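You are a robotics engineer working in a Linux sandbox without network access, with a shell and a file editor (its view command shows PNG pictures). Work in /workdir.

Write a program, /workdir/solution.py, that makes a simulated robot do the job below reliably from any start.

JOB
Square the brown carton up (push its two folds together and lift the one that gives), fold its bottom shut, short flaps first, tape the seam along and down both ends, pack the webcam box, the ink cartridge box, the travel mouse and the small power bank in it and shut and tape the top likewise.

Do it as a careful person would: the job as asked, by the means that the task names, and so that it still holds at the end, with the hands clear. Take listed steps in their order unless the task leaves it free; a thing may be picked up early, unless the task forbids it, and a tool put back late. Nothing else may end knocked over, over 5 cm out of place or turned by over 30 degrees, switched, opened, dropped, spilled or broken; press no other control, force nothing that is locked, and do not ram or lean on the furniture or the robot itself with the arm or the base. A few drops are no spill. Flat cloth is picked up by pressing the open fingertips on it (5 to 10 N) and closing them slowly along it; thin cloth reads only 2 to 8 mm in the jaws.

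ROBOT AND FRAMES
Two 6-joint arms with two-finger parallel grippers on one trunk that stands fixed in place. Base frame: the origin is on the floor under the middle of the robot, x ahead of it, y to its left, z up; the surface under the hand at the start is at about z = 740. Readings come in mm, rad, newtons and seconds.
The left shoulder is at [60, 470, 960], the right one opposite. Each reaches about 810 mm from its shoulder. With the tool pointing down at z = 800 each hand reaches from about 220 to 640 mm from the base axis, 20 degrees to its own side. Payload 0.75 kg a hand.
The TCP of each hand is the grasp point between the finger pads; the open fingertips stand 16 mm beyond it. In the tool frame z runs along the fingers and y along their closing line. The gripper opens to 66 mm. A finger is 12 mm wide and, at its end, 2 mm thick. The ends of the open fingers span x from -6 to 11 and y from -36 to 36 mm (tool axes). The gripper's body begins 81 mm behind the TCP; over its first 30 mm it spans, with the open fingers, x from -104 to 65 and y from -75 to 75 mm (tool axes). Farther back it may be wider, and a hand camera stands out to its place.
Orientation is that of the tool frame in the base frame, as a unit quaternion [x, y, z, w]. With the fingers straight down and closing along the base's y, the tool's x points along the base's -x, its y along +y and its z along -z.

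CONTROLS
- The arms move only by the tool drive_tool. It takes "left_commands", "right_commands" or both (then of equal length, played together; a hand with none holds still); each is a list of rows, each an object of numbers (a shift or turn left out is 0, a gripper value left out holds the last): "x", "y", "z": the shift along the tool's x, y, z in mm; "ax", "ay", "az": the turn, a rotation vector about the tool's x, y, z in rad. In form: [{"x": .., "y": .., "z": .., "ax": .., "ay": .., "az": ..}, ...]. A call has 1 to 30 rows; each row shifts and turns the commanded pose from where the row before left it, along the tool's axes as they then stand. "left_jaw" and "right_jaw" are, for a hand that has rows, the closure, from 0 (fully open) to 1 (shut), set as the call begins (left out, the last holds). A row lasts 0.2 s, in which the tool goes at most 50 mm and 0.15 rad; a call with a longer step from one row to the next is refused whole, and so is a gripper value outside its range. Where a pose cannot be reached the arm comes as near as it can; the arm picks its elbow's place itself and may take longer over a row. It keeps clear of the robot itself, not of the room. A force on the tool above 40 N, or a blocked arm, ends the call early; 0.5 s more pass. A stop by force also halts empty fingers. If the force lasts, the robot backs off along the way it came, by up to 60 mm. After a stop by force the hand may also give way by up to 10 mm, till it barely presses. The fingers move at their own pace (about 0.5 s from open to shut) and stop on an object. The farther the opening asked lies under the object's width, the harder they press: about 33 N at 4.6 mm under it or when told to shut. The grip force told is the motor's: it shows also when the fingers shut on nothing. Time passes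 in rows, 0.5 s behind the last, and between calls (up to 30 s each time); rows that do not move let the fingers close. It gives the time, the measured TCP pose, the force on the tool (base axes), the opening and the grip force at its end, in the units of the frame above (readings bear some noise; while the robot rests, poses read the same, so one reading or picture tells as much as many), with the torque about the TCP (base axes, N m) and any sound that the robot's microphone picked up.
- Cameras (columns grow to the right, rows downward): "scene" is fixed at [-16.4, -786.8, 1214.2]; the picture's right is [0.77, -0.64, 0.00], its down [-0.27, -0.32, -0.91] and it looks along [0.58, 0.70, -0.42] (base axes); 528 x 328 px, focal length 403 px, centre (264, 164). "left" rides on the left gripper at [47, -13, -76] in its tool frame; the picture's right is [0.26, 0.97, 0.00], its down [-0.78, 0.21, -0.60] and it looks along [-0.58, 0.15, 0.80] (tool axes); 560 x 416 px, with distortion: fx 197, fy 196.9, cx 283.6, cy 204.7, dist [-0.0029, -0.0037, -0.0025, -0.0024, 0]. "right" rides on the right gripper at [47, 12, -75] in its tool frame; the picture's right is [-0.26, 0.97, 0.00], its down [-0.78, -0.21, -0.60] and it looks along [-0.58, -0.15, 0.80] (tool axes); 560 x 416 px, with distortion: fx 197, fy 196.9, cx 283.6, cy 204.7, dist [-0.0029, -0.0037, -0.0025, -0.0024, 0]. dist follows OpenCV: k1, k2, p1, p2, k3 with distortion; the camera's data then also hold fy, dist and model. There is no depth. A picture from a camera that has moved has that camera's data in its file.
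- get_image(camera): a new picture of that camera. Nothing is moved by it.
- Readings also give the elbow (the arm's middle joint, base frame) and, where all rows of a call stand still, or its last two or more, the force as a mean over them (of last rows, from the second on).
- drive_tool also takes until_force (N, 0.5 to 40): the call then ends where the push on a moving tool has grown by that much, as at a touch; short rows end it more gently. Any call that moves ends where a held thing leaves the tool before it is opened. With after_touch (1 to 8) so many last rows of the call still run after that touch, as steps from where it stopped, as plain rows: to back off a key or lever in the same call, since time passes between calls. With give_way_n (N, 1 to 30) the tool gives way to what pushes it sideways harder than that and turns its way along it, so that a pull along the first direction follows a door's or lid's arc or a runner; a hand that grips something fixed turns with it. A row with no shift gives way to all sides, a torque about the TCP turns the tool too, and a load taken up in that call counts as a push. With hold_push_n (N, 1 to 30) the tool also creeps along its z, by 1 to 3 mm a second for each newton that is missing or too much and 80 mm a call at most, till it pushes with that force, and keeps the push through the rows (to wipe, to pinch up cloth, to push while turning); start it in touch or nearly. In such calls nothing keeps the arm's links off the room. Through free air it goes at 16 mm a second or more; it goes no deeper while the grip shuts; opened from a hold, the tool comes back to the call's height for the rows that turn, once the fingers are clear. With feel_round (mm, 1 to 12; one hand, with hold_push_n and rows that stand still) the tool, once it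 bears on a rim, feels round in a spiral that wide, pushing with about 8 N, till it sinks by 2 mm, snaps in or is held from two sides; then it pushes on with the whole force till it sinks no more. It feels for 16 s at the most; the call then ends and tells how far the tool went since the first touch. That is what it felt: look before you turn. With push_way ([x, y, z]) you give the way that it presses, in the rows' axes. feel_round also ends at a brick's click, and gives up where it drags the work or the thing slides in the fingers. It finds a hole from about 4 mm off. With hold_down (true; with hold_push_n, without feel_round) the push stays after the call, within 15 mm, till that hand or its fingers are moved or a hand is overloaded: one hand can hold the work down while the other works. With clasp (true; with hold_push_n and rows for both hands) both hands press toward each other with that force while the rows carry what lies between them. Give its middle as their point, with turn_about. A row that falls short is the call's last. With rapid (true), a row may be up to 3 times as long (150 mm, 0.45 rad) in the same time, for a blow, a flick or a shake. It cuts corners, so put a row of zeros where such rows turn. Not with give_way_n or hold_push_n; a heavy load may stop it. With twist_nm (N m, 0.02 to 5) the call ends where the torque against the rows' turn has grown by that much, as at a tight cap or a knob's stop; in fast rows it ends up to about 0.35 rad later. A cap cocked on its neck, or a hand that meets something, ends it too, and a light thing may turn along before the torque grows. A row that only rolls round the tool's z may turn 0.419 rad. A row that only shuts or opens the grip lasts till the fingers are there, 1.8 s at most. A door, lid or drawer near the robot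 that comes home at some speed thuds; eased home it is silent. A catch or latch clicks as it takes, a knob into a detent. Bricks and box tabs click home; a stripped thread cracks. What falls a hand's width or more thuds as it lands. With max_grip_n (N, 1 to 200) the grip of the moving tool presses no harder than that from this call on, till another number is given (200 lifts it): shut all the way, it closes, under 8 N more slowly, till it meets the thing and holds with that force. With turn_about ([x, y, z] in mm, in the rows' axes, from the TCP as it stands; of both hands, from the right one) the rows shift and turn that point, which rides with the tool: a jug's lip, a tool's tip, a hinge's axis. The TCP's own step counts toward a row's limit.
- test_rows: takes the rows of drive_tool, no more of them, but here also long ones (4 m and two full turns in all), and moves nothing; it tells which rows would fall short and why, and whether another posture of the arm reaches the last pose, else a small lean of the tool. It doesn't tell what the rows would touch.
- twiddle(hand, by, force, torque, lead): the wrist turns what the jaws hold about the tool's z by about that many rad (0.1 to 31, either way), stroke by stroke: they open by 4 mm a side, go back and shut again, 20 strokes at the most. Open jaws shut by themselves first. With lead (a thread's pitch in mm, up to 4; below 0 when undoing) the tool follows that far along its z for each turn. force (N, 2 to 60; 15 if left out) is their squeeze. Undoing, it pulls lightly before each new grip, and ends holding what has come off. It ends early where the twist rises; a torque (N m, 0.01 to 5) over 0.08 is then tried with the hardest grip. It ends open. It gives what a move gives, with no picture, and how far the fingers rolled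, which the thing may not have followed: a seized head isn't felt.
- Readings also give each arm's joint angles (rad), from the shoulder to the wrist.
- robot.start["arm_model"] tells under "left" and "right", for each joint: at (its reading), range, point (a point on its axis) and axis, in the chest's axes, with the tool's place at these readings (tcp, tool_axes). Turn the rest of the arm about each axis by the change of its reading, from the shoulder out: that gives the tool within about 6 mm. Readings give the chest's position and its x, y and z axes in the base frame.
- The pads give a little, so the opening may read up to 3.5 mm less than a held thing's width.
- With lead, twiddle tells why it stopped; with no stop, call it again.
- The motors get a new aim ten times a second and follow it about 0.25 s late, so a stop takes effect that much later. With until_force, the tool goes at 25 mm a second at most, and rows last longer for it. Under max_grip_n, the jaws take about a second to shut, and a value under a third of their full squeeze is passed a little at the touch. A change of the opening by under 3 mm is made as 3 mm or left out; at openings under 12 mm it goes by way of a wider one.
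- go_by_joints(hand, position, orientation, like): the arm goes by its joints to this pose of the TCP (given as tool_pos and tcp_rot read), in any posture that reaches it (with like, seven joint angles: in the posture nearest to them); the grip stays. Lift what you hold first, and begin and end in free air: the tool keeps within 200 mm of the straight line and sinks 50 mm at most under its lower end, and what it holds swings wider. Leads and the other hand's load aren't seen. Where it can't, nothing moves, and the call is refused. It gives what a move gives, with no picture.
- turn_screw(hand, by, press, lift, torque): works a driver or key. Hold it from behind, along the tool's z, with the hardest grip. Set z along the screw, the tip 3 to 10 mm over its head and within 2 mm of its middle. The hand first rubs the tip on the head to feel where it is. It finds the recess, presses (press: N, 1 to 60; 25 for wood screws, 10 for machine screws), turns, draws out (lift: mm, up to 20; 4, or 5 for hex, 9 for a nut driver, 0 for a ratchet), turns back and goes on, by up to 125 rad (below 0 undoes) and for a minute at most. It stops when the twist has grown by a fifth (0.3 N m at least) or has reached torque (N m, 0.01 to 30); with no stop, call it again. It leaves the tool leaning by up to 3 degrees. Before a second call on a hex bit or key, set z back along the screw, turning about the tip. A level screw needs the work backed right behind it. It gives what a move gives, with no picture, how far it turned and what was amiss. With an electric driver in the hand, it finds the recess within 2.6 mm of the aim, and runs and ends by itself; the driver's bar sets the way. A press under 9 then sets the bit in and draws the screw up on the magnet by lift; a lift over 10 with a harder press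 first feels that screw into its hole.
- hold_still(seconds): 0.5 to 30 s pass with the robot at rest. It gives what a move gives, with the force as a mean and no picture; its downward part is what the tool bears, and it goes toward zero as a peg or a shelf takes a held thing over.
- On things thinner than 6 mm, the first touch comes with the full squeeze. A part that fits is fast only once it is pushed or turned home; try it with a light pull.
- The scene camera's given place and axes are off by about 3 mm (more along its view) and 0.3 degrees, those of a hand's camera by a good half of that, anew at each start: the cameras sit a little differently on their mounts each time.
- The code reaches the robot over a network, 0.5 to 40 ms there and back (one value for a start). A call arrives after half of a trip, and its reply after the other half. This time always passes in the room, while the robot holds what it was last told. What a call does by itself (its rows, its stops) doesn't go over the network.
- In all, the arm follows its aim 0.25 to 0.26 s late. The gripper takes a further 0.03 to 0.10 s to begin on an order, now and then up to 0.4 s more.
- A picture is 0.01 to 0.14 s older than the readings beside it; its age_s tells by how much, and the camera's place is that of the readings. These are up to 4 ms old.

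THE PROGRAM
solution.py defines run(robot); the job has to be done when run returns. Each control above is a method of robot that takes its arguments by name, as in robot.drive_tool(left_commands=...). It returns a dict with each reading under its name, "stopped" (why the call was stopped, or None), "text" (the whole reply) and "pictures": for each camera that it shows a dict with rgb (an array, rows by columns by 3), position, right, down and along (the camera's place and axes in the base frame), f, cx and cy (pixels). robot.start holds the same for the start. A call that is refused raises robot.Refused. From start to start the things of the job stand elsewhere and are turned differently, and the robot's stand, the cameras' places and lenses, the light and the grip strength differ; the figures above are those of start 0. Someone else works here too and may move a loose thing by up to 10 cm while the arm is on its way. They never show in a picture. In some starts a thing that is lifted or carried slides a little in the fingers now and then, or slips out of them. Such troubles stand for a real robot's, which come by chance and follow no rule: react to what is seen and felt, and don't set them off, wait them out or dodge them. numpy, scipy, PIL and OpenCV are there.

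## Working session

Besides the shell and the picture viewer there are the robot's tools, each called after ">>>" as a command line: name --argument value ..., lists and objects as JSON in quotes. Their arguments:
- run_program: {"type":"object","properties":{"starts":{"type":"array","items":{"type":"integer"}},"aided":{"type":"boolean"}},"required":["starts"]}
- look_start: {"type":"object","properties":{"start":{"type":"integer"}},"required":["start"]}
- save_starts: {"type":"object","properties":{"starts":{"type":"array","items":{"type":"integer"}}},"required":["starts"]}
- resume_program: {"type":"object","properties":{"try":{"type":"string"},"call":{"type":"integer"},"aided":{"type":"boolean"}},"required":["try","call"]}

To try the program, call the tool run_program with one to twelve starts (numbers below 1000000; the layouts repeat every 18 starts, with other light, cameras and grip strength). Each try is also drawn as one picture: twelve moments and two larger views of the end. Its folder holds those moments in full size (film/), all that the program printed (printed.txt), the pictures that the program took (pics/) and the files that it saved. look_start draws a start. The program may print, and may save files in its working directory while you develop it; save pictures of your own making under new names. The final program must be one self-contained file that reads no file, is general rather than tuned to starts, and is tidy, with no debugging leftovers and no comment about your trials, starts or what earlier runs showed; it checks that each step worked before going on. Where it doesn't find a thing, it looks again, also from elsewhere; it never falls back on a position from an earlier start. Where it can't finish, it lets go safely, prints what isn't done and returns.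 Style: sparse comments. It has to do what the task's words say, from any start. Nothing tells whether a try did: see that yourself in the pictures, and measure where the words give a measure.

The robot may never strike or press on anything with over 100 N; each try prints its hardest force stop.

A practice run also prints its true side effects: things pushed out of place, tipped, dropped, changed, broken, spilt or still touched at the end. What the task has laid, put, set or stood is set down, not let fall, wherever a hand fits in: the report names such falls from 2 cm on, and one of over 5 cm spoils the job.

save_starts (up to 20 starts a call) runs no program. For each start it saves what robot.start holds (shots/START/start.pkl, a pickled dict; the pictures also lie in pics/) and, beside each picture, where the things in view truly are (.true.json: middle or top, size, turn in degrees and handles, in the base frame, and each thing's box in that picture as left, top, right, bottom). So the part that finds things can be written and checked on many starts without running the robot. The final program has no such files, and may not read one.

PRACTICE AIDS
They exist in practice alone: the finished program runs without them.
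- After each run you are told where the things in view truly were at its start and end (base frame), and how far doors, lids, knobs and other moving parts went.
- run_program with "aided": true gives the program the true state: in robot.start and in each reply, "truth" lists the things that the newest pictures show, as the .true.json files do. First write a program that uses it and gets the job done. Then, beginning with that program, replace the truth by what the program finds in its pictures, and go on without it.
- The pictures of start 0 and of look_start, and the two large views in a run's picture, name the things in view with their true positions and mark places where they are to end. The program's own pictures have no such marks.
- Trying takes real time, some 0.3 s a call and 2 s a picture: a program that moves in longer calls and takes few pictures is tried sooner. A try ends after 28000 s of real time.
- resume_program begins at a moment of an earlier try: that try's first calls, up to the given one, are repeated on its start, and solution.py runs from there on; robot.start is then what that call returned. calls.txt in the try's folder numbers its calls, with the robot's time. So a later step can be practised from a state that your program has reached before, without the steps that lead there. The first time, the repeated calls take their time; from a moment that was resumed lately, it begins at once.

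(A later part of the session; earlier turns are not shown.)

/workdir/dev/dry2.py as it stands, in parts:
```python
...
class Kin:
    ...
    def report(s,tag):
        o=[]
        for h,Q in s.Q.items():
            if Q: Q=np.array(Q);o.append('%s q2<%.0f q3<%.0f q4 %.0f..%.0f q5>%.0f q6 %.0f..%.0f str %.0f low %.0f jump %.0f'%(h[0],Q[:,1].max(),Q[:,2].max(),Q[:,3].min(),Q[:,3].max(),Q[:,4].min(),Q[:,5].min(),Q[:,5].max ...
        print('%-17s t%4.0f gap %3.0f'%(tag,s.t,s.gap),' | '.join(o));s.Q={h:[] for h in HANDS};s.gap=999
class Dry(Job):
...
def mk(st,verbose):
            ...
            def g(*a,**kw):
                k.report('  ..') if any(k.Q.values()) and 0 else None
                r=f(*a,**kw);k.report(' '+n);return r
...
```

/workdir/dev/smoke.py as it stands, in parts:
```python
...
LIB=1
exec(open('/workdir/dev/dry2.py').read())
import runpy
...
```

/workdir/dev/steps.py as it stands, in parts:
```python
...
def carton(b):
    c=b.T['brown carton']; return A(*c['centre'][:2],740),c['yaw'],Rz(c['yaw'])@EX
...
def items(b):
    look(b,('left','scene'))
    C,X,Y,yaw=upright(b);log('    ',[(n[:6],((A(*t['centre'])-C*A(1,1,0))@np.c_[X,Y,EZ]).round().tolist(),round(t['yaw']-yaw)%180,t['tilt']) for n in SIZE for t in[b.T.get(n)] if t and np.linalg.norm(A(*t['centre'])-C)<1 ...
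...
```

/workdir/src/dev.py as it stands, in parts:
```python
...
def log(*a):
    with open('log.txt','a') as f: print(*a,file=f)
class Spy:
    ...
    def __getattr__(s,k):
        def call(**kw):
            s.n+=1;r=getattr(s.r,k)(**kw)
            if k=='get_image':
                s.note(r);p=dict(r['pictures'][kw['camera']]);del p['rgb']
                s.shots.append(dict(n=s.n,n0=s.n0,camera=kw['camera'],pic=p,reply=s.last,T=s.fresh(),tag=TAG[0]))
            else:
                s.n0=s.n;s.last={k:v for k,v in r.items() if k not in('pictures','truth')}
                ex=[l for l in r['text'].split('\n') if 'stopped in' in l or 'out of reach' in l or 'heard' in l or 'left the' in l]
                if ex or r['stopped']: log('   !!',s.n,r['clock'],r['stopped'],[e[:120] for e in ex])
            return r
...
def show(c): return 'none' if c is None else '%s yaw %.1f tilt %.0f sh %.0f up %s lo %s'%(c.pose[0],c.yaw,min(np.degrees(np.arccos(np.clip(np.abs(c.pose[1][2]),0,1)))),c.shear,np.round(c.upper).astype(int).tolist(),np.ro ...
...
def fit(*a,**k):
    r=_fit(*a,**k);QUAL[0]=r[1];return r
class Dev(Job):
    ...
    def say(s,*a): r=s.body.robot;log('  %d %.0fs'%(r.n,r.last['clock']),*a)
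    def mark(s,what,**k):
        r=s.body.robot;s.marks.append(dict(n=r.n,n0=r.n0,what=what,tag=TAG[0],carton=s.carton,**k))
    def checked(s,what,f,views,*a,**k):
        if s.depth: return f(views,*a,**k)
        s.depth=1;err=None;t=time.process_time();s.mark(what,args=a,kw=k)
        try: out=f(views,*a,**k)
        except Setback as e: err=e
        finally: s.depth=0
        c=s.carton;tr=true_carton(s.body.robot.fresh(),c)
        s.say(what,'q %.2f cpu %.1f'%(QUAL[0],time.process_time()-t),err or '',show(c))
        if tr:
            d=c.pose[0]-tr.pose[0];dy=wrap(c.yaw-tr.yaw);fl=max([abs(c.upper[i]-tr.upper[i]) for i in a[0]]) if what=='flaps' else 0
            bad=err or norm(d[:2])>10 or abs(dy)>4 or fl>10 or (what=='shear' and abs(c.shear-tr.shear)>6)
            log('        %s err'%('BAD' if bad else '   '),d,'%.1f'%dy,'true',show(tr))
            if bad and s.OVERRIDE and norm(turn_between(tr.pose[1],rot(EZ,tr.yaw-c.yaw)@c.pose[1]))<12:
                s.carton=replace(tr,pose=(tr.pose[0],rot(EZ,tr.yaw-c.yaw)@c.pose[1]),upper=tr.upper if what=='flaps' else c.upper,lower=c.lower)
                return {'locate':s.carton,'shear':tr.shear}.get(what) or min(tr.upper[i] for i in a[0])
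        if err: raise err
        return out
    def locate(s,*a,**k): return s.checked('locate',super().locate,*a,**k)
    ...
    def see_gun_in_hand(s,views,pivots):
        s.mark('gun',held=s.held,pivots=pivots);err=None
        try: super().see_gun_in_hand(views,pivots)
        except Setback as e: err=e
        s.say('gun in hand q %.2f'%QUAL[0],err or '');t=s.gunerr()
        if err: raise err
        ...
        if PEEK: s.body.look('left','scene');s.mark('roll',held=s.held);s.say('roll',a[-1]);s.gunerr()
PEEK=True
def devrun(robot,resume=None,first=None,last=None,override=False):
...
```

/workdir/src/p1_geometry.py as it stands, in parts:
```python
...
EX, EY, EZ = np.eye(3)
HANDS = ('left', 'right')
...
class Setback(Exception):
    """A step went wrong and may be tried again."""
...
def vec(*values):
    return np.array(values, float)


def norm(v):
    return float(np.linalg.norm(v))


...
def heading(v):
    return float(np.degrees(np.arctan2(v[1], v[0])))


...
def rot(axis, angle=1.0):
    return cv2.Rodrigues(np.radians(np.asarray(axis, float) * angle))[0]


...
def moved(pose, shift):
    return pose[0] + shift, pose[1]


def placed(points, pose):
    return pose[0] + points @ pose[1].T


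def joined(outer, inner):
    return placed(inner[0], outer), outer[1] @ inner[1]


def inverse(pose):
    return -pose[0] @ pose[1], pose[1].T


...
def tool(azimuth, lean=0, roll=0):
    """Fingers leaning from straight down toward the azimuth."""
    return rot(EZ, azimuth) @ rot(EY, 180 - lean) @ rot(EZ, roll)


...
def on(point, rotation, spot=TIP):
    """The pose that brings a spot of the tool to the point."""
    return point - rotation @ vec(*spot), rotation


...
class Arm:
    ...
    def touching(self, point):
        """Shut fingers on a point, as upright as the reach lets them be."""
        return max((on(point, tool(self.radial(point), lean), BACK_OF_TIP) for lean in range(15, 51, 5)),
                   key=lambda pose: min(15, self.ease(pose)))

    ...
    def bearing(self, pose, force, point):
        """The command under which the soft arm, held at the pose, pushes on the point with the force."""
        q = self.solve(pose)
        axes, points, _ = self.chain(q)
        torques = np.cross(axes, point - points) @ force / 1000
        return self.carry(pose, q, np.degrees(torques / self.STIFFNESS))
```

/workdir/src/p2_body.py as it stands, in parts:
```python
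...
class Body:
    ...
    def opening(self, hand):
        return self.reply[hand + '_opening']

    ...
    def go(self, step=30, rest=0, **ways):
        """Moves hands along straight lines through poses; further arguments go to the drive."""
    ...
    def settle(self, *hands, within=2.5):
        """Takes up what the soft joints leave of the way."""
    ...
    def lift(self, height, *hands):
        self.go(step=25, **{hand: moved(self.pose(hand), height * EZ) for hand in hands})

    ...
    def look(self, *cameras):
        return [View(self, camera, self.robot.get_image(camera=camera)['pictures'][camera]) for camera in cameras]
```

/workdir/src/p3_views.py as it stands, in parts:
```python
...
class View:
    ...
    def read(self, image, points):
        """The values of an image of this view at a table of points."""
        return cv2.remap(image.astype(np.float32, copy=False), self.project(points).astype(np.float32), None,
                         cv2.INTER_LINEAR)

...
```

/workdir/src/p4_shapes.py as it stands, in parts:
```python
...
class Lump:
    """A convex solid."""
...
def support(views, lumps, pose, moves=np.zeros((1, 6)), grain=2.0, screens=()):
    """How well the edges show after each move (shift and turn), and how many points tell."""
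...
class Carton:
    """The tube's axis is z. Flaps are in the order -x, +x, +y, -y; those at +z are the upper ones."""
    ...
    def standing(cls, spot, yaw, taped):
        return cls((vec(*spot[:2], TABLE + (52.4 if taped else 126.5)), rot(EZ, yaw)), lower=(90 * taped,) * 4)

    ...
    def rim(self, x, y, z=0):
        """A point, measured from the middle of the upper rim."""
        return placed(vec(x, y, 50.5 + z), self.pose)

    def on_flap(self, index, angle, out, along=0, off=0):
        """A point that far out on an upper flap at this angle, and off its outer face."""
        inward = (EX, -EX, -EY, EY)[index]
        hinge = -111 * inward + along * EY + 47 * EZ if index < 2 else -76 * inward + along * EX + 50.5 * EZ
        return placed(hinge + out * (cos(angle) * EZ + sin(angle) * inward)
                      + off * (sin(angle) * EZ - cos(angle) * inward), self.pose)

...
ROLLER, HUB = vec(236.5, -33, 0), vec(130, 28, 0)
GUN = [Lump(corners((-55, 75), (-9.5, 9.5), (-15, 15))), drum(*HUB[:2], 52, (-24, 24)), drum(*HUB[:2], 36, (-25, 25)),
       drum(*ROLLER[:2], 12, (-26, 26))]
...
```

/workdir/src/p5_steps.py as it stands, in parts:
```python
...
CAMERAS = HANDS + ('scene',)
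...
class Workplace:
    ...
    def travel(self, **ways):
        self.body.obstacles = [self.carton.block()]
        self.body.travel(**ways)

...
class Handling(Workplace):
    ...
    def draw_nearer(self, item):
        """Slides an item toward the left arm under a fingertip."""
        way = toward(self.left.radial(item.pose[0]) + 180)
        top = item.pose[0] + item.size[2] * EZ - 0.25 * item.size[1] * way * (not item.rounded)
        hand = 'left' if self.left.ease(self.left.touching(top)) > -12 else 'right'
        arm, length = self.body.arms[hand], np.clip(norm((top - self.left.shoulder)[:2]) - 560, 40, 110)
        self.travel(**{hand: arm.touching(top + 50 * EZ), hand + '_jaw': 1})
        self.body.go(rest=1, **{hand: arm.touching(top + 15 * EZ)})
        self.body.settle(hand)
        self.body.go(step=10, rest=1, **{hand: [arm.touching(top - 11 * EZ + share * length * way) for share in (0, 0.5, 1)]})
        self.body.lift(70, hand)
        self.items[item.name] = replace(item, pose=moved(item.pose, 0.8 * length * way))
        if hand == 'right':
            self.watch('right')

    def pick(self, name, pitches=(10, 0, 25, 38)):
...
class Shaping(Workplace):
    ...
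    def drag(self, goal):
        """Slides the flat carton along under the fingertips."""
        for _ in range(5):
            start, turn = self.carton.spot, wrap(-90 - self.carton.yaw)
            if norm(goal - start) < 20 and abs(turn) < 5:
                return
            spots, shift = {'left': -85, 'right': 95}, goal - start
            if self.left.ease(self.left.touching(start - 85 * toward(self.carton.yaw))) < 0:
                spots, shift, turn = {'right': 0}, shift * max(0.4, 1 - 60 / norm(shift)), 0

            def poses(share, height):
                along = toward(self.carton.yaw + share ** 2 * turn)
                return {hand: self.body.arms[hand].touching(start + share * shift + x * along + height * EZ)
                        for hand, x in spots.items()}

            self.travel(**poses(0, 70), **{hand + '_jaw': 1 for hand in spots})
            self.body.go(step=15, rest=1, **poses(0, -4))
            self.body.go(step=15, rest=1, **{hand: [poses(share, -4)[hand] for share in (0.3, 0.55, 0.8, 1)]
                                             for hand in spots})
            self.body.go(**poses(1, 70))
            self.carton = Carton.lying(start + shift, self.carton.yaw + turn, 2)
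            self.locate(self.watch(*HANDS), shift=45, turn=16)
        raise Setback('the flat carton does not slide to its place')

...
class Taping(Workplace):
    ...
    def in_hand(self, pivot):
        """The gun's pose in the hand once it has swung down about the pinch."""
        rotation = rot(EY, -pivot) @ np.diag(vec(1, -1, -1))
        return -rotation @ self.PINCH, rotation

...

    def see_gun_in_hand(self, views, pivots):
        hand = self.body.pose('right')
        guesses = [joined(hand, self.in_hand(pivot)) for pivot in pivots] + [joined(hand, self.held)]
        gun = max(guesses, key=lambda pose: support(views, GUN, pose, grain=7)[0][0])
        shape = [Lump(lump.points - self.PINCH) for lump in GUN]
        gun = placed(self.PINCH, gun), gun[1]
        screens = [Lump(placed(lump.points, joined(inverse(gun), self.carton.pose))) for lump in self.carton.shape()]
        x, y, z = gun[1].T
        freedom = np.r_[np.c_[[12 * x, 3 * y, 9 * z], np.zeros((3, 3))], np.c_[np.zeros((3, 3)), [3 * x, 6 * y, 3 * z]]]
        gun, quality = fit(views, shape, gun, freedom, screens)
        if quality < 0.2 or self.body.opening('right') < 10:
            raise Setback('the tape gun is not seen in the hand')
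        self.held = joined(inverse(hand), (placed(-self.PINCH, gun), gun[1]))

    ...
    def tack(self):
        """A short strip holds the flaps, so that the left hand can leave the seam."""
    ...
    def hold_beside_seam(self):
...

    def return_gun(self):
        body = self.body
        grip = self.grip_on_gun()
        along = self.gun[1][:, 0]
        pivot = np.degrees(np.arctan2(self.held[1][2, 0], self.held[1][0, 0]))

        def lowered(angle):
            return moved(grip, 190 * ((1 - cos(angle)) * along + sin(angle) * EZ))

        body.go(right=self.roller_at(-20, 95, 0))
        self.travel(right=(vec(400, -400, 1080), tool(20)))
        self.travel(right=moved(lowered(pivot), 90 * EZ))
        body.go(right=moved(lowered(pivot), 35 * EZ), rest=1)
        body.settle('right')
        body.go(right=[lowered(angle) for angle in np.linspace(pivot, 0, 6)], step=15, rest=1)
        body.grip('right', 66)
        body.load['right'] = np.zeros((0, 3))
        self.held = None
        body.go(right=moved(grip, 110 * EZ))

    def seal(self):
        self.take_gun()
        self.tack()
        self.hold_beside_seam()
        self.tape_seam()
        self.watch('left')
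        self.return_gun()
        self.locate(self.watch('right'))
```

```bash
cd /workdir; sed -n 1,75p src/p3_views.py; cat dev/dry2.py | cut -c1-220; cat dev/off.py | cut -c1-200
```

```text
# ---------------------------------------------------------------- pictures

class View:
    """A picture without distortion, with its camera's calibrated pose."""

    def __init__(self, body, camera, picture):
        self.camera = camera
        self.focal = vec(picture['f'], picture.get('fy', picture['f']))
        self.centre = vec(picture['cx'], picture['cy']) - 0.5
        lens = np.r_[np.c_[np.diag(self.focal), self.centre], [EZ]]
        self.rgb = cv2.undistort(np.maximum(picture['rgb'], 1), lens, vec(*picture.get('dist', [0] * 5)))
        self.given = vec(*picture['position']), frame(vec(*picture['along']), vec(*picture['down']))
        self.joints = {hand: body.joints(hand) for hand in HANDS}
        self.openings = {hand: body.opening(hand) for hand in HANDS}
        self.gain = body.gains[camera]
        self.place(body)
        self.clear = self.unhidden(body)
        self.blurred = {}

    def place(self, body):
        pose, mount = self.given, body.scene_mount
        if self.camera in HANDS:
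            arm = body.arms[self.camera]
            pose, mount = arm.carry(pose, self.joints[self.camera], arm.offsets), arm.mount
        self.position, self.axes = pose[0] + pose[1] @ mount[:3], pose[1] @ rot(mount[3:])

    def project(self, points):
        local = (points - self.position) @ self.axes
        depth = local[..., 2:]
        return np.where(depth > 5, self.centre + self.focal * local[..., :2] / np.maximum(depth, 5), -1e4)

    def rays(self, pixels):
        flat = (pixels - self.centre) / self.focal
        return unit(np.c_[flat, np.ones(len(flat))] @ self.axes.T)

    def outline(self, points):
        """The outline of a convex lump, cut off in front of the camera."""
        depth = (points - self.position) @ self.axes[:, 2] - 10
        cuts = [a + (b - a) * da / (da - db) for (a, da), (b, db) in combinations(zip(points, depth), 2)
                if da * db < 0] if depth.min() < 0 else []
        points = np.array(list(points[depth > 0]) + cuts)
        return cv2.convexHull(self.project(points).round().astype(np.int32)) if len(points) else None

    def unhidden(self, body):
        hidden = (self.rgb.max(axis=2) == 0).astype(np.uint8)
        for hand, arm in body.arms.items():
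            _, points, pose = arm.chain(self.joints[hand] + arm.offsets)
            parts = [placed(part, pose) for part in hand_parts(self.openings[hand])]
            if hand == self.camera:
                parts = parts[:2]
            else:
                link = corners((-32, 32), (-32, 32), (-32, 32))
                parts += [np.r_[points[1] + link, points[2] + link], np.r_[points[2] + link, points[3] + link]]
            for outline in map(self.outline, parts):
                if outline is not None:
                    cv2.fillConvexPoly(hidden, outline, 1)
        hidden[[0, -1]] = hidden[:, [0, -1]] = 1
        return cv2.dilate(hidden, np.ones((7, 7), np.uint8)) == 0

    def read(self, image, points):
        """The values of an image of this view at a table of points."""
        return cv2.remap(image.astype(np.float32, copy=False), self.project(points).astype(np.float32), None,
                         cv2.INTER_LINEAR)

    def shades(self):
        return np.log(cv2.GaussianBlur(self.rgb * self.gain, None, 0.8) + 6).astype(np.float32)

    def edges(self, blur):
        """Thin edges as vectors at twice their normal's angle, spread over some pixels."""
        if not self.blurred:
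            channels = self.shades() @ vec((0.3, 0.5, 0.2), (1.5, 0, -1.5), (1, -2, 1)).T
            dy, dx = np.gradient(channels, axis=(0, 1))
            field = ((dx + 1j * dy) ** 2).sum(axis=2)
exec(open('/workdir/dev/off.py').read())
import traceback
class Kin:
    def __init__(s,start):
        s.start=dict(start);s.r=dict(start);s.arms={h:Arm(h) for h in HANDS};s.Q={h:[] for h in HANDS};s.t=0;s.job=None;s.gap=999
    def drive_tool(s,**kw):
        r=dict(s.r,stopped=None,text='heard: rip');P={}
        for h in HANDS:
            p=vec(*r[h+'_tool_pos']),Rotation.from_quat(r[h+'_tcp_rot']).as_matrix();P[h]=[p]
            for row in kw.get(h+'_commands',[]):
                d=vec(*row.values());assert norm(d[:3])<=50 and norm(d[3:])<=.15,d
                p=p[0]+p[1]@d[:3],p[1]@rot(np.degrees(d[3:]));q=s.arms[h].solve(p);s.Q[h].append(np.r_[q,s.arms[h].stretch(p),placed(HAND_POINTS,p)[:,2].min()-740]);P[h].append(p)
            r[h+'_tool_pos']=p[0];r[h+'_tcp_rot']=Rotation.from_matrix(p[1]).as_quat();r[h+'_joint angles']=np.radians(np.insert(s.arms[h].solve(p),2,0))
            if h+'_jaw' in kw: r[h+'_opening']=max(66*(1-kw[h+'_jaw']),s.w if h=='left' else 19)
        n=max(map(len,P.values()));s.t+=.5+.2*(n-1)
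        for i in range(0,n,2):
            a,b=(placed(HAND_POINTS[::4],P[h][min(i,len(P[h])-1)]) for h in HANDS)
            if norm(a.mean(0)-b.mean(0))<330: s.gap=min(s.gap,np.linalg.norm(a[:,None]-b[None],axis=2).min())
        s.r=r;return r
    def hold_still(s,seconds): s.t+=seconds;return s.r
    def report(s,tag):
        o=[]
        for h,Q in s.Q.items():
            if Q: Q=np.array(Q);o.append('%s q2<%.0f q3<%.0f q4 %.0f..%.0f q5>%.0f q6 %.0f..%.0f str %.0f low %.0f jump %.0f'%(h[0],Q[:,1].max(),Q[:,2].max(),Q[:,3].min(),Q[:,3].max(),Q[:,4].min(),Q[:,5].min(),Q[:,5].max
        print('%-17s t%4.0f gap %3.0f'%(tag,s.t,s.gap),' | '.join(o));s.Q={h:[] for h in HANDS};s.gap=999
class Dry(Job):
    def locate(s,views,*g,**k):
        s.carton=g[0] if g else s.carton;return s.carton
    def see_shear(s,views,shears): return s.carton.shear
    def see_flaps(s,views,idx,angles=0): return min(s.carton.upper[i] for i in idx)
    def see_item(s,name,views,reach): s.body.robot.w=s.items[name].size[1];return s.items[name]
    def see_gun_in_hand(s,*a): pass
    def still_there(s,*a): return True
    def see_in_hand(s,n,v,held): return held
    def pop(s,lean):
        Job.pop(s,lean);s.carton=s.carton.sheared(10);return True
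    def raise_walls(s):
        s.see_shear=lambda *a:85;Job.raise_walls(s);s.carton=s.carton.sheared(85)
def mk(st,verbose):
    f='/workdir/v/stock%d.pkl'%st
    b,V,T=load('05[67]_start%d'%st) if not os.path.exists(f) else (None,)*3
    if b:
        j=Job(FakeRobot(b.reply));j.body=b;j.take_stock(V);pickle.dump(({k:v for k,v in j.__dict__.items() if k not in('body','left','right')},b.reply),open(f,'wb'))
    d,rep=pickle.load(open(f,'rb'));k=Kin(rep);k.w=0;j=Dry(k);j.__dict__.update(d);j.body.look=lambda *c:[];j.body.SAG=np.zeros(3)
    for n in verbose:
        def wrapf(f,n=n):
            def g(*a,**kw):
                k.report('  ..') if any(k.Q.values()) and 0 else None
                r=f(*a,**kw);k.report(' '+n);return r
            return g
        setattr(j,n,wrapf(getattr(j,n)))
    return j,k
if 'LIB' not in globals():
    upto=sys.argv[1]
    for st in map(int,sys.argv[2:]):
        j,k=mk(st,'drag pop stow fold_short_flaps fold_long_flaps take_gun tack hold_beside_seam tape_seam'.split() if upto=='seal2' else ['drag']);print('start',st)
        find_gun=lambda *a:j.gun
        fit=lambda v,l,p,*a:(p,1)
        Carton.evidence=lambda s,*a:s.shear
        for n,f in j.steps()[1:]:
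            try: f()
            except Exception as e: print(n,'FAILED',traceback.format_exc()[-600:]);break
            k.report(n)
            if n=='clear': print('    ',[(i.name[:3],i.pose[0][:2].round().tolist(),round(heading(i.pose[1][:,0]))) for i in j.items.values()])
            if n==upto: break
import glob,pickle,sys,time,os
for f in sorted(glob.glob('/workdir/src/p[0-9]*.py')): exec(compile(open(f).read(),f,'exec'))
exec(compile(open('/workdir/src/dev.py').read(),'dev.py','exec'))
log=print
class FakeRobot:
    def __init__(s,start): s.start=start
def mkbody(d):
    b=Body(FakeRobot(d['start']))
    for a,(o,m) in zip(b.arms.values(),d['cal']): a.offsets,a.mount=o,m
    b.scene_mount=d['cal'][2]
    return b
def mkview(b,s):
    b.reply=s['reply'];p=dict(s['pic']);p['rgb']=cv2.imdecode(p['rgb'],1) if 'rgb' in p else cv2.imread(s['file'])[...,::-1].copy();v=View(b,s['camera'],p);v.T=s['T'];v.n=s['n'];v.n0=s.get('n0');v.tag
def load(run,lo=0,hi=9999,tag=None):
    f=glob.glob('/workdir/runs/%s/data.pkl'%run)[0];d=loads(open(f,'rb').read());b=mkbody(d);b.dir=os.path.dirname(f);b.marks=d.get('marks');b.gains=d.get('gains',b.gains)
    F=sorted(glob.glob(b.dir+'/pics/*.png'),key=lambda f:int(os.path.basename(f).split('_')[0]))
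    for s,f in zip(d['shots'][::-1],F[::-1]): s['file']=f
    return b,[mkview(b,s) for s in d['shots'] if lo<=s['n']<=hi and tag in(None,s['tag'])],d['T']
def tile(ims,cols,out='/workdir/v/a.png',scale=1):
    if scale!=1: ims=[cv2.resize(i,None,fx=scale,fy=scale,interpolation=cv2.INTER_AREA if scale<1 else cv2.INTER_CUBIC) for i in ims]
    h=max(i.shape[0] for i in ims); w=max(i.shape[1] for i in ims)
    M=np.zeros((h*((len(ims)+cols-1)//cols),w*min(cols,len(ims)),3),np.uint8)
    for k,i in enumerate(ims): M[k//cols*h:k//cols*h+i.shape[0],k%cols*w:k%cols*w+i.shape[1]]=i
    cv2.imwrite(out,M[...,::-1])
def line(im,v,P,col=(255,255,0),closed=True,S=1):
    p=v.project(np.asarray(P,float))
    if (p>-9000).all(): cv2.polylines(im,[(((p+.5)*S-.5)*16).round().astype(np.int32)],closed,col,1,cv2.LINE_AA,4)
def drawbox(im,v,t,col=(255,255,0),S=1):
    h=vec(*t['size'])/2;R=rot(EZ,t['yaw']);c=vec(*t['centre'])
    for z in(-1,1): line(im,v,c+vec((-1,-1,z),(1,-1,z),(1,1,z),(-1,1,z))*h@R.T,col,S=S)

def overlay(v,lumps,pose,col=(255,255,0),im=None,screens=()):
    im=v.rgb.copy() if im is None else im
    for p in v.project(trace(v,lumps,pose,screens)[0]).round().astype(int): im[p[1],p[0]]=col
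    return im
def label(im,t): im=im.copy();cv2.putText(im,str(t),(4,14),0,.5,(255,255,0),1,cv2.LINE_AA);return im
def marks(run,what):
    b,V,T=load(run)
    for m in b.marks:
        if m['what'] in what.split():
            W=[v for v in V if m['n0']<v.n<=m['n']]
            if W: yield b,m,W,W[-1].T
def true_item(T,item):
    t=T.get(item.name)
    return t and replace(item,pose=(vec(*t['centre'][:2],740),rot(EZ,t['yaw']+90*(t['size'][0]<t['size'][1]))))
```

```bash
cd /workdir
python - <<'E'
import re
p='/workdir/src/p5_steps.py';s=open(p).read()
a=s.index('    def see_gun_in_hand(self');b=s.index('    def return_gun(self)')
s=s[:a]+'''    def see_gun_in_hand(self, views, pivots=()):
        hand = self.body.pose('right')
        guesses = [joined(hand, self.in_hand(pivot)) for pivot in pivots] + [joined(hand, self.held)]
        gun = max(guesses, key=lambda pose: support(views, GUN, pose, grain=7)[0][0])
        shape = [Lump(lump.points - self.PINCH) for lump in GUN]
        gun = placed(self.PINCH, gun), gun[1]
        screens = [Lump(placed(lump.points, joined(inverse(gun), self.carton.pose))) for lump in self.carton.shape()]
        x, y, z = gun[1].T
        freedom = np.r_[np.c_[[12 * x, 3 * y, 9 * z], np.zeros((3, 3))], np.c_[np.zeros((3, 3)), [3 * x, 6 * y, 3 * z]]]
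        if not pivots:
            freedom = freedom[3:] * [[0.7], [1], [3]]
        gun, quality = fit(views, shape, gun, freedom, screens)
        if quality < 0.2 or self.body.opening('right') < 10:
            raise Setback('the tape gun is not seen in the hand')
        return joined(inverse(hand), (placed(-self.PINCH, gun), gun[1]))

    @staticmethod
    def pivot_of(held):
        return heading(placed(ROLLER, held)[[0, 2]])

    def sight(self, pivots=()):
        """Sees the carton and the gun. Under load only the gun's pivoting counts, as the rest springs back."""
        views = self.body.look(*CAMERAS)
        self.locate(views, shift=14, turn=7)
        seen = self.see_gun_in_hand(views, pivots)
        turn = np.zeros(3), rot(EY, self.pivot_of(self.held) - self.pivot_of(seen))
        self.held = seen if pivots else joined(turn, self.held)
        return self.roller(seen)

    def roller_at(self, x, z, lean, push=(0, 0), y=0):
        """The hand's pose with the roller over the seam, the handle leaning ahead, and pushing so."""
        along, across, _ = self.carton.pose[1].T
        point, force = self.carton.rim(x, y, z), push[0] * along + push[1] * EZ
        gun = on(point, rot(across, -lean) @ np.c_[-EZ, along, -across] @ rot(EY, 2), ROLLER)
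        pose = joined(gun, inverse(self.held))
        give = placed(placed(point, inverse(pose)), self.right.bearing(pose, force, point)) - point
        return moved(pose, give - 0.4 * (give @ across) * across)

    def roller(self, held=None):
        """Where the roller is, measured from the middle of the upper rim."""
        point = placed(ROLLER, joined(self.body.pose('right'), held or self.held))
        return placed(point, inverse(self.carton.pose)) - 50.5 * EZ

    def roll(self, *stages, step=12):
        """Leads the roller on and steers it back to the seam. Tells whether tape has run out."""
        body = self.body
        body.heard = ''
        body.go(right=[self.roller_at(*stage) for stage in stages], step=step, rest=1)
        if 'snap' in body.heard:
            raise Setback('the tape has torn')
        shift, turn = body.bias['right']
        body.bias['right'] = shift - 0.6 * np.clip(self.roller()[1], -8, 8) * self.carton.pose[1][:, 1], turn
        return 'rip' in body.heard

    def hover(self, *stages):
        """Brings the roller to a place off the carton, truly in line with the seam."""
        self.body.go(right=[self.roller_at(*stage) for stage in stages], step=22, rest=1)
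        self.body.settle('right')

    def tape_far_end(self):
        self.sight(range(10, 70, 4))
        self.hover((150, 35, -8), (150, 10, -8))
        self.sight([self.pivot_of(self.held)])
        self.hover((148, -52, -8))
        for force in (7, 9, 11, 13):
            if self.roll((124, -62, -8, (-force, 0)), (124, -45, -8, (-force, 0))):
                break
        else:
            raise Setback('the tape does not take')
        self.roll((124, 5, -8, (-force, 0)))
        self.hover((130, 36, 0))
        self.sight()
        self.hover((104, 32, 2))

    def beside_seam(self, x, y, z):
        return on(self.carton.rim(x, y, z), tool(self.carton.yaw - 70, 38, -90))

    def tape_top(self):
        """Once the tape holds the flaps, the left hand makes way and comes down again behind the gun."""
        body, press = self.body, (0, -15)
        self.roll((102, 12, 2, press))
        if not self.roll((25, 12, 2, press)):
            raise Setback('the tape does not take')
        aside = moved(body.pose('left'), 45 * EZ + 130 * self.carton.pose[1][:, 1])
        body.go(left=[moved(body.pose('left'), 45 * EZ), aside, self.beside_seam(60, 130, 70)])
        body.bias['left'] = body.SAG, np.zeros(3)
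        self.sight()
        self.roll((-25, 12, 2, press))
        self.roll((-75, 12, 2, press))
        body.go(left=self.beside_seam(72, 20, 22), left_jaw=1, rest=1)
        body.settle('left')
        hold = self.beside_seam(72, 20, 0)
        body.go(left=self.left.bearing(hold, -15 * EZ, self.carton.rim(72, 20)), step=8, rest=1)
        for _ in range(2):
            ahead = -106 - self.sight()[0]
            if ahead < -4:
                self.roll((self.roller_aim() + ahead, 12, 2, press))

    def roller_aim(self):
        return placed(placed(ROLLER, joined(self.body.goal['right'], self.held)), inverse(self.carton.pose))[0] - (
            placed(placed(ROLLER, joined(self.roller_at(0, 12, 2, (0, -15)), self.held)), inverse(self.carton.pose))[0])

    def tape_near_end(self):
        body = self.body
        self.hover((-112, 30, 2), (-132, 24, 30), (-140, 10, 60), (-140, -4, 72))
        self.sight([self.pivot_of(self.held)])
        self.hover((-138, -2, 72))
        laid = [self.roll((-124, z, 72, (9, 0))) for z in (-2, -25, -50)]
        depth = -self.sight()[2]
        if depth < 56:
            laid.append(self.roll((-124, depth - 108, 72, (9, 0))))
        body.go(right=[self.roller_at(*stage) for stage in ((-150, -50, 55), (-170, 0, 25), (-160, 80, 0))], step=22)
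        body.lift(60, 'left')
        if not any(laid):
            raise Setback('the tape does not take')

    def tape_seam(self):
        """Up the far end, along the seam and down the near end, in one strip."""
        self.tape_far_end()
        self.tape_top()
        self.tape_near_end()

'''+s[b:]
s=s.replace('''        self.tack()
        self.hold_beside_seam()
''','')
s=s.replace("pivot = np.degrees(np.arctan2(self.held[1][2, 0], self.held[1][0, 0]))","pivot = self.pivot_of(self.held)")
s=s.replace('''            if norm(goal - start) < 20 and abs(turn) < 5:
                return
''','''            if norm(goal - start) < 20 + 4 * attempt and abs(turn) < 4 + 1.5 * attempt:
                return
            turn += np.clip(turn, -4, 4)
''').replace('''        for _ in range(5):
            start, turn = self.carton.spot''','''        for attempt in range(6):
            start, turn = self.carton.spot''')
s=s.replace('''        self.travel(**{hand: arm.touching(top + 50 * EZ), hand + '_jaw': 1})''','''        if hand == 'right':
            self.travel(left=(vec(330, 400, 1050), tool(-15, 10)))
        self.travel(**{hand: arm.touching(top + 50 * EZ), hand + '_jaw': 1})''')
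open(p,'w').write(s)
p='/workdir/src/dev.py';s=open(p).read()
a=s.index("    def see_gun_in_hand(s");b=s.index("PEEK=True")
s=s[:a]+'''    def see_gun_in_hand(s,views,pivots=()):
        s.mark('gun',held=s.held,pivots=pivots);h=super().see_gun_in_hand(views,pivots);g=joined(s.body.pose('right'),h);X,Y,_=s.carton.pose[1].T;u=g[1][:,0]
        s.say('gun q %.2f'%QUAL[0],'seen',s.roller(h),'model',s.roller(),'piv %.0f/%.0f'%(s.pivot_of(s.held),s.pivot_of(h)),'lean %.0f side %.0f'%(np.degrees(np.arctan2(u@X,-u[2])),np.degrees(np.arcsin(u@Y))),'op %.0f'%s.body.opening('right'))
        return h
    def roll(s,*a,**k):
        r=super().roll(*a,**k);s.say('roll',[np.round(x).tolist() for x in a[-1]],r,s.roller(),'op %.0f'%s.body.opening('right'),'F',vec(*s.body.reply['right_force']).round())
        if PEEK: s.see_gun_in_hand(s.body.look(*CAMERAS))
        return r
'''+s[b:]
s=s.replace("if ex or r['stopped']: log(","if [e for e in ex if e!='heard: rip'] or r['stopped']: log(")
s=s.replace("""            log('        %s err'%('BAD' if bad else '   '),d,'%.1f'%dy,'true',show(tr))
""","""            log('        BAD err',d,'%.1f'%dy,'true',show(tr)) if bad else log('            err',d[:2],'%.1f'%dy,*(('sh %.0f'%tr.shear,np.round(tr.upper)) if what!='locate' else ()))
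""")
open(p,'w').write(s)
p='/workdir/dev/dry2.py';s=open(p).read()
s=s.replace("def see_gun_in_hand(s,*a): pass","def see_gun_in_hand(s,*a): return s.held").replace("tack hold_beside_seam tape_seam","tape_far_end tape_top tape_near_end")
open(p,'w').write(s)
E
cat > dev/reach.py <<'E'
LIB=1
exec(open('/workdir/dev/dry2.py').read())
for taped in(False,True):
  for x,y,yaw in[(375,-55,-30),(400,-55,-30),(400,-70,-42),(410,-30,-36),(400,-55,-20),(375,-30,-42),(375,-90,-30)]:
    j,k=mk(17,[]);j.carton=replace(Carton.standing(vec(x,y),yaw,taped),upper=(90,)*4);j.held=j.in_hand(45)
    j.travel(right=j.roller_at(120,60,0),left=on(j.carton.on_flap(2,90,42,-50,-10),tool(yaw-10,35),(9,33,16)));k.Q={h:[] for h in HANDS};k.gap=999
    try: j.tape_seam()
    except Exception as e: print(e)
    k.report('%d %d %d %d'%(taped,x,y,yaw))
E
export OMP_NUM_THREADS=1 OPENBLAS_NUM_THREADS=1; python dev/reach.py
```

```text
0 375 -55 -30     t  45 gap  28 l q2<64 q3<101 q4 -23..35 q5>35 q6 10..41 str 610 low 123 jump 10 | r q2<44 q3<91 q4 -84..40 q5>39 q6 -49..44 str 571 low 147 jump 9
0 400 -55 -30     t  46 gap  28 l q2<69 q3<97 q4 -21..35 q5>35 q6 8..37 str 628 low 122 jump 11 | r q2<43 q3<88 q4 -86..39 q5>39 q6 -47..44 str 590 low 147 jump 9
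0 400 -70 -42     t  46 gap  29 l q2<70 q3<87 q4 -8..37 q5>38 q6 -11..30 str 668 low 118 jump 10 | r q2<71 q3<90 q4 -79..37 q5>39 q6 -43..35 str 609 low 147 jump 10
0 410 -30 -36     t  46 gap  28 l q2<70 q3<97 q4 -13..37 q5>35 q6 -7..31 str 634 low 123 jump 11 | r q2<67 q3<80 q4 -82..35 q5>41 q6 -40..33 str 605 low 147 jump 10Traceback (most recent call last):
  File "/workdir/dev/reach.py", line 6, in <module>
    j.travel(right=j.roller_at(120,60,0),left=on(j.carton.on_flap(2,90,42,-50,-10),tool(yaw-10,35),(9,33,16)));k.Q={h:[] for h in HANDS};k.gap=999
    ~~~~~~~~^^^^^^^^^^^^^^^^^^^^^^^^^^^^^^^^^^^^^^^^^^^^^^^^^^^^^^^^^^^^^^^^^^^^^^^^^^^^^^^^^^^^^^^^^^^^^^^^^^
  File "/workdir/src/p5_steps.py", line 46, in travel
    self.body.travel(**ways)
    ~~~~~~~~~~~~~~~~^^^^^^^^
  File "/workdir/src/p2_body.py", line 129, in travel
    way = self.swing(hand, pose)
  File "/workdir/src/p2_body.py", line 110, in swing
    raise Setback('a pose is out of reach')
Setback: a pose is out of reach
```

```bash
cd /workdir; python - <<'E'
p='/workdir/src/p5_steps.py';s=open(p).read()
a=s.index('    def beside_seam(self');b=s.index('    def tape_seam(self)')
s=s[:a]+'''    def over_carton(self, x, y, z):
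        return on(self.carton.rim(x, y, z), tool(self.carton.yaw - 50, 38, -90))

    def tape_top(self):
        """Once the tape holds the flaps, the left hand makes way."""
        body, press = self.body, (0, -15)
        self.roll((102, 12, 2, press))
        if not self.roll((25, 12, 2, press)):
            raise Setback('the tape does not take')
        above = moved(body.pose('left'), 45 * EZ)
        body.go(left=[above, moved(above, 130 * self.carton.pose[1][:, 1]), self.over_carton(-10, 150, 70)])
        x = 25
        for goal in (-35, -85, -104):
            x += np.clip(goal - self.sight()[0], -75, 0)
            self.roll((x, 12, 2, press))

    def tape_near_end(self):
        """The left hand holds the carton on the seam, where the push cannot turn it."""
        body = self.body
        self.hover((-108, 30, 2), (-130, 26, 30), (-140, 12, 60), (-140, 0, 72))
        body.go(left=[self.over_carton(0, 60, 50), self.over_carton(0, 3, 20)], left_jaw=1, rest=1)
        body.settle('left')
        body.go(left=self.left.bearing(self.over_carton(0, 3, 0), -15 * EZ, self.carton.rim(0, 3)), step=8, rest=1)
        self.sight([self.pivot_of(self.held)])
        self.hover((-138, 0, 72))
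        laid = [self.roll((-124, z, 72, (9, 0))) for z in (-2, -25, -50)]
        depth = -self.sight()[2]
        if depth < 56:
            laid.append(self.roll((-124, max(-75, depth - 108), 72, (9, 0))))
        body.go(right=[self.roller_at(*stage) for stage in ((-150, -50, 55), (-170, 0, 25), (-160, 80, 0))], step=22)
        body.lift(60, 'left')
        if not any(laid):
            raise Setback('the tape does not take')

'''+s[b:]
open(p,'w').write(s)
E
cat > dev/reach.py <<'E'
LIB=1
exec(open('/workdir/dev/dry2.py').read())
for taped in(False,True):
  for x,y,yaw in[(375,-55,-30),(405,-55,-30),(400,-70,-42),(410,-30,-36),(400,-55,-20),(375,-30,-42),(400,-90,-30),(400,-15,-28)]:
    j,k=mk(17,[]);j.carton=replace(Carton.standing(vec(x,y),yaw,taped),upper=(90,)*4);j.held=j.in_hand(45);o=[]
    j.body.go(right=j.roller_at(120,60,0),left=on(j.carton.on_flap(2,90,42,-50,-10),tool(yaw-10,35),(9,33,16)));k.Q={h:[] for h in HANDS};k.gap=999
    for f in(j.tape_far_end,j.tape_top,j.tape_near_end):
        f();o.append(' '.join('%s %.0f/%.0f low %.0f'%(h[0],np.array(Q)[:,6].max(),np.array(Q)[:,1].max(),np.array(Q)[:,7].min()) for h,Q in k.Q.items() if Q)+' gap %.0f'%k.gap);k.Q={h:[] for h in HANDS};k.gap=999
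    print(taped*1,x,y,yaw,'|',' | '.join(o))
E
export OMP_NUM_THREADS=1 OPENBLAS_NUM_THREADS=1; python dev/reach.py
```

```text
0 375 -55 -30 | r 571/26 low 284 gap 93 | l 489/23 low 189 r 520/12 low 336 gap 28 | l 519/33 low 128 r 546/44 low 147 gap 64
0 405 -55 -30 | r 594/36 low 284 gap 91 | l 509/26 low 189 r 543/18 low 335 gap 28 | l 537/37 low 126 r 539/42 low 147 gap 64
0 400 -70 -42 | r 540/16 low 284 gap 93 | l 563/37 low 189 r 503/7 low 336 gap 29 | l 562/43 low 126 r 609/70 low 147 gap 69
0 410 -30 -36 | r 582/30 low 285 gap 89 | l 525/27 low 189 r 542/18 low 334 gap 28 | l 530/36 low 128 r 606/68 low 147 gap 66
0 400 -55 -20 | r 630/53 low 284 gap 93 | l 514/29 low 189 r 566/25 low 335 gap 28 | l 524/34 low 126 r 524/29 low 147 gap 61
0 375 -30 -42 | r 533/15 low 285 gap 93 | l 523/27 low 189 r 505/12 low 335 gap 30 | l 520/33 low 129 r 652/71 low 147 gap 69
0 400 -90 -30 | r 581/30 low 284 gap 94 | l 529/32 low 189 r 524/13 low 337 gap 28 | l 560/42 low 124 r 515/36 low 147 gap 64
0 400 -15 -28 | r 612/48 low 284 gap 87 | l 478/19 low 189 r 562/24 low 333 gap 28 | l 503/30 low 129 r 564/48 low 147 gap 63
1 375 -55 -30 | r 534/27 low 209 gap 94 | l 468/30 low 115 r 480/13 low 263 gap 28 | l 497/39 low 55 r 540/50 low 73 gap 64
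1 405 -55 -30 | r 559/33 low 209 gap 91 | l 485/32 low 115 r 504/18 low 261 gap 27 | l 516/43 low 53 r 534/49 low 73 gap 64
1 400 -70 -42 | r 500/20 low 209 gap 95 | l 541/39 low 115 r 461/10 low 262 gap 29 | l 541/48 low 52 r 604/73 low 73 gap 69
1 410 -30 -36 | r 546/30 low 209 gap 89 | l 502/31 low 115 r 503/17 low 260 gap 28 | l 509/41 low 55 r 601/70 low 73 gap 66
1 400 -55 -20 | r 596/45 low 208 gap 93 | l 494/34 low 115 r 528/23 low 261 gap 26 | l 503/40 low 53 r 475/39 low 73 gap 61
1 375 -30 -42 | r 493/19 low 209 gap 94 | l 500/30 low 115 r 465/14 low 261 gap 31 | l 497/39 low 56 r 647/77 low 73 gap 69
1 400 -90 -30 | r 544/29 low 208 gap 95 | l 509/37 low 115 r 484/13 low 263 gap 27 | l 540/48 low 51 r 500/44 low 73 gap 65
1 400 -15 -28 | r 577/37 low 209 gap 88 | l 452/26 low 115 r 525/22 low 260 gap 27 | l 480/36 low 56 r 559/55 low 73 gap 63
```

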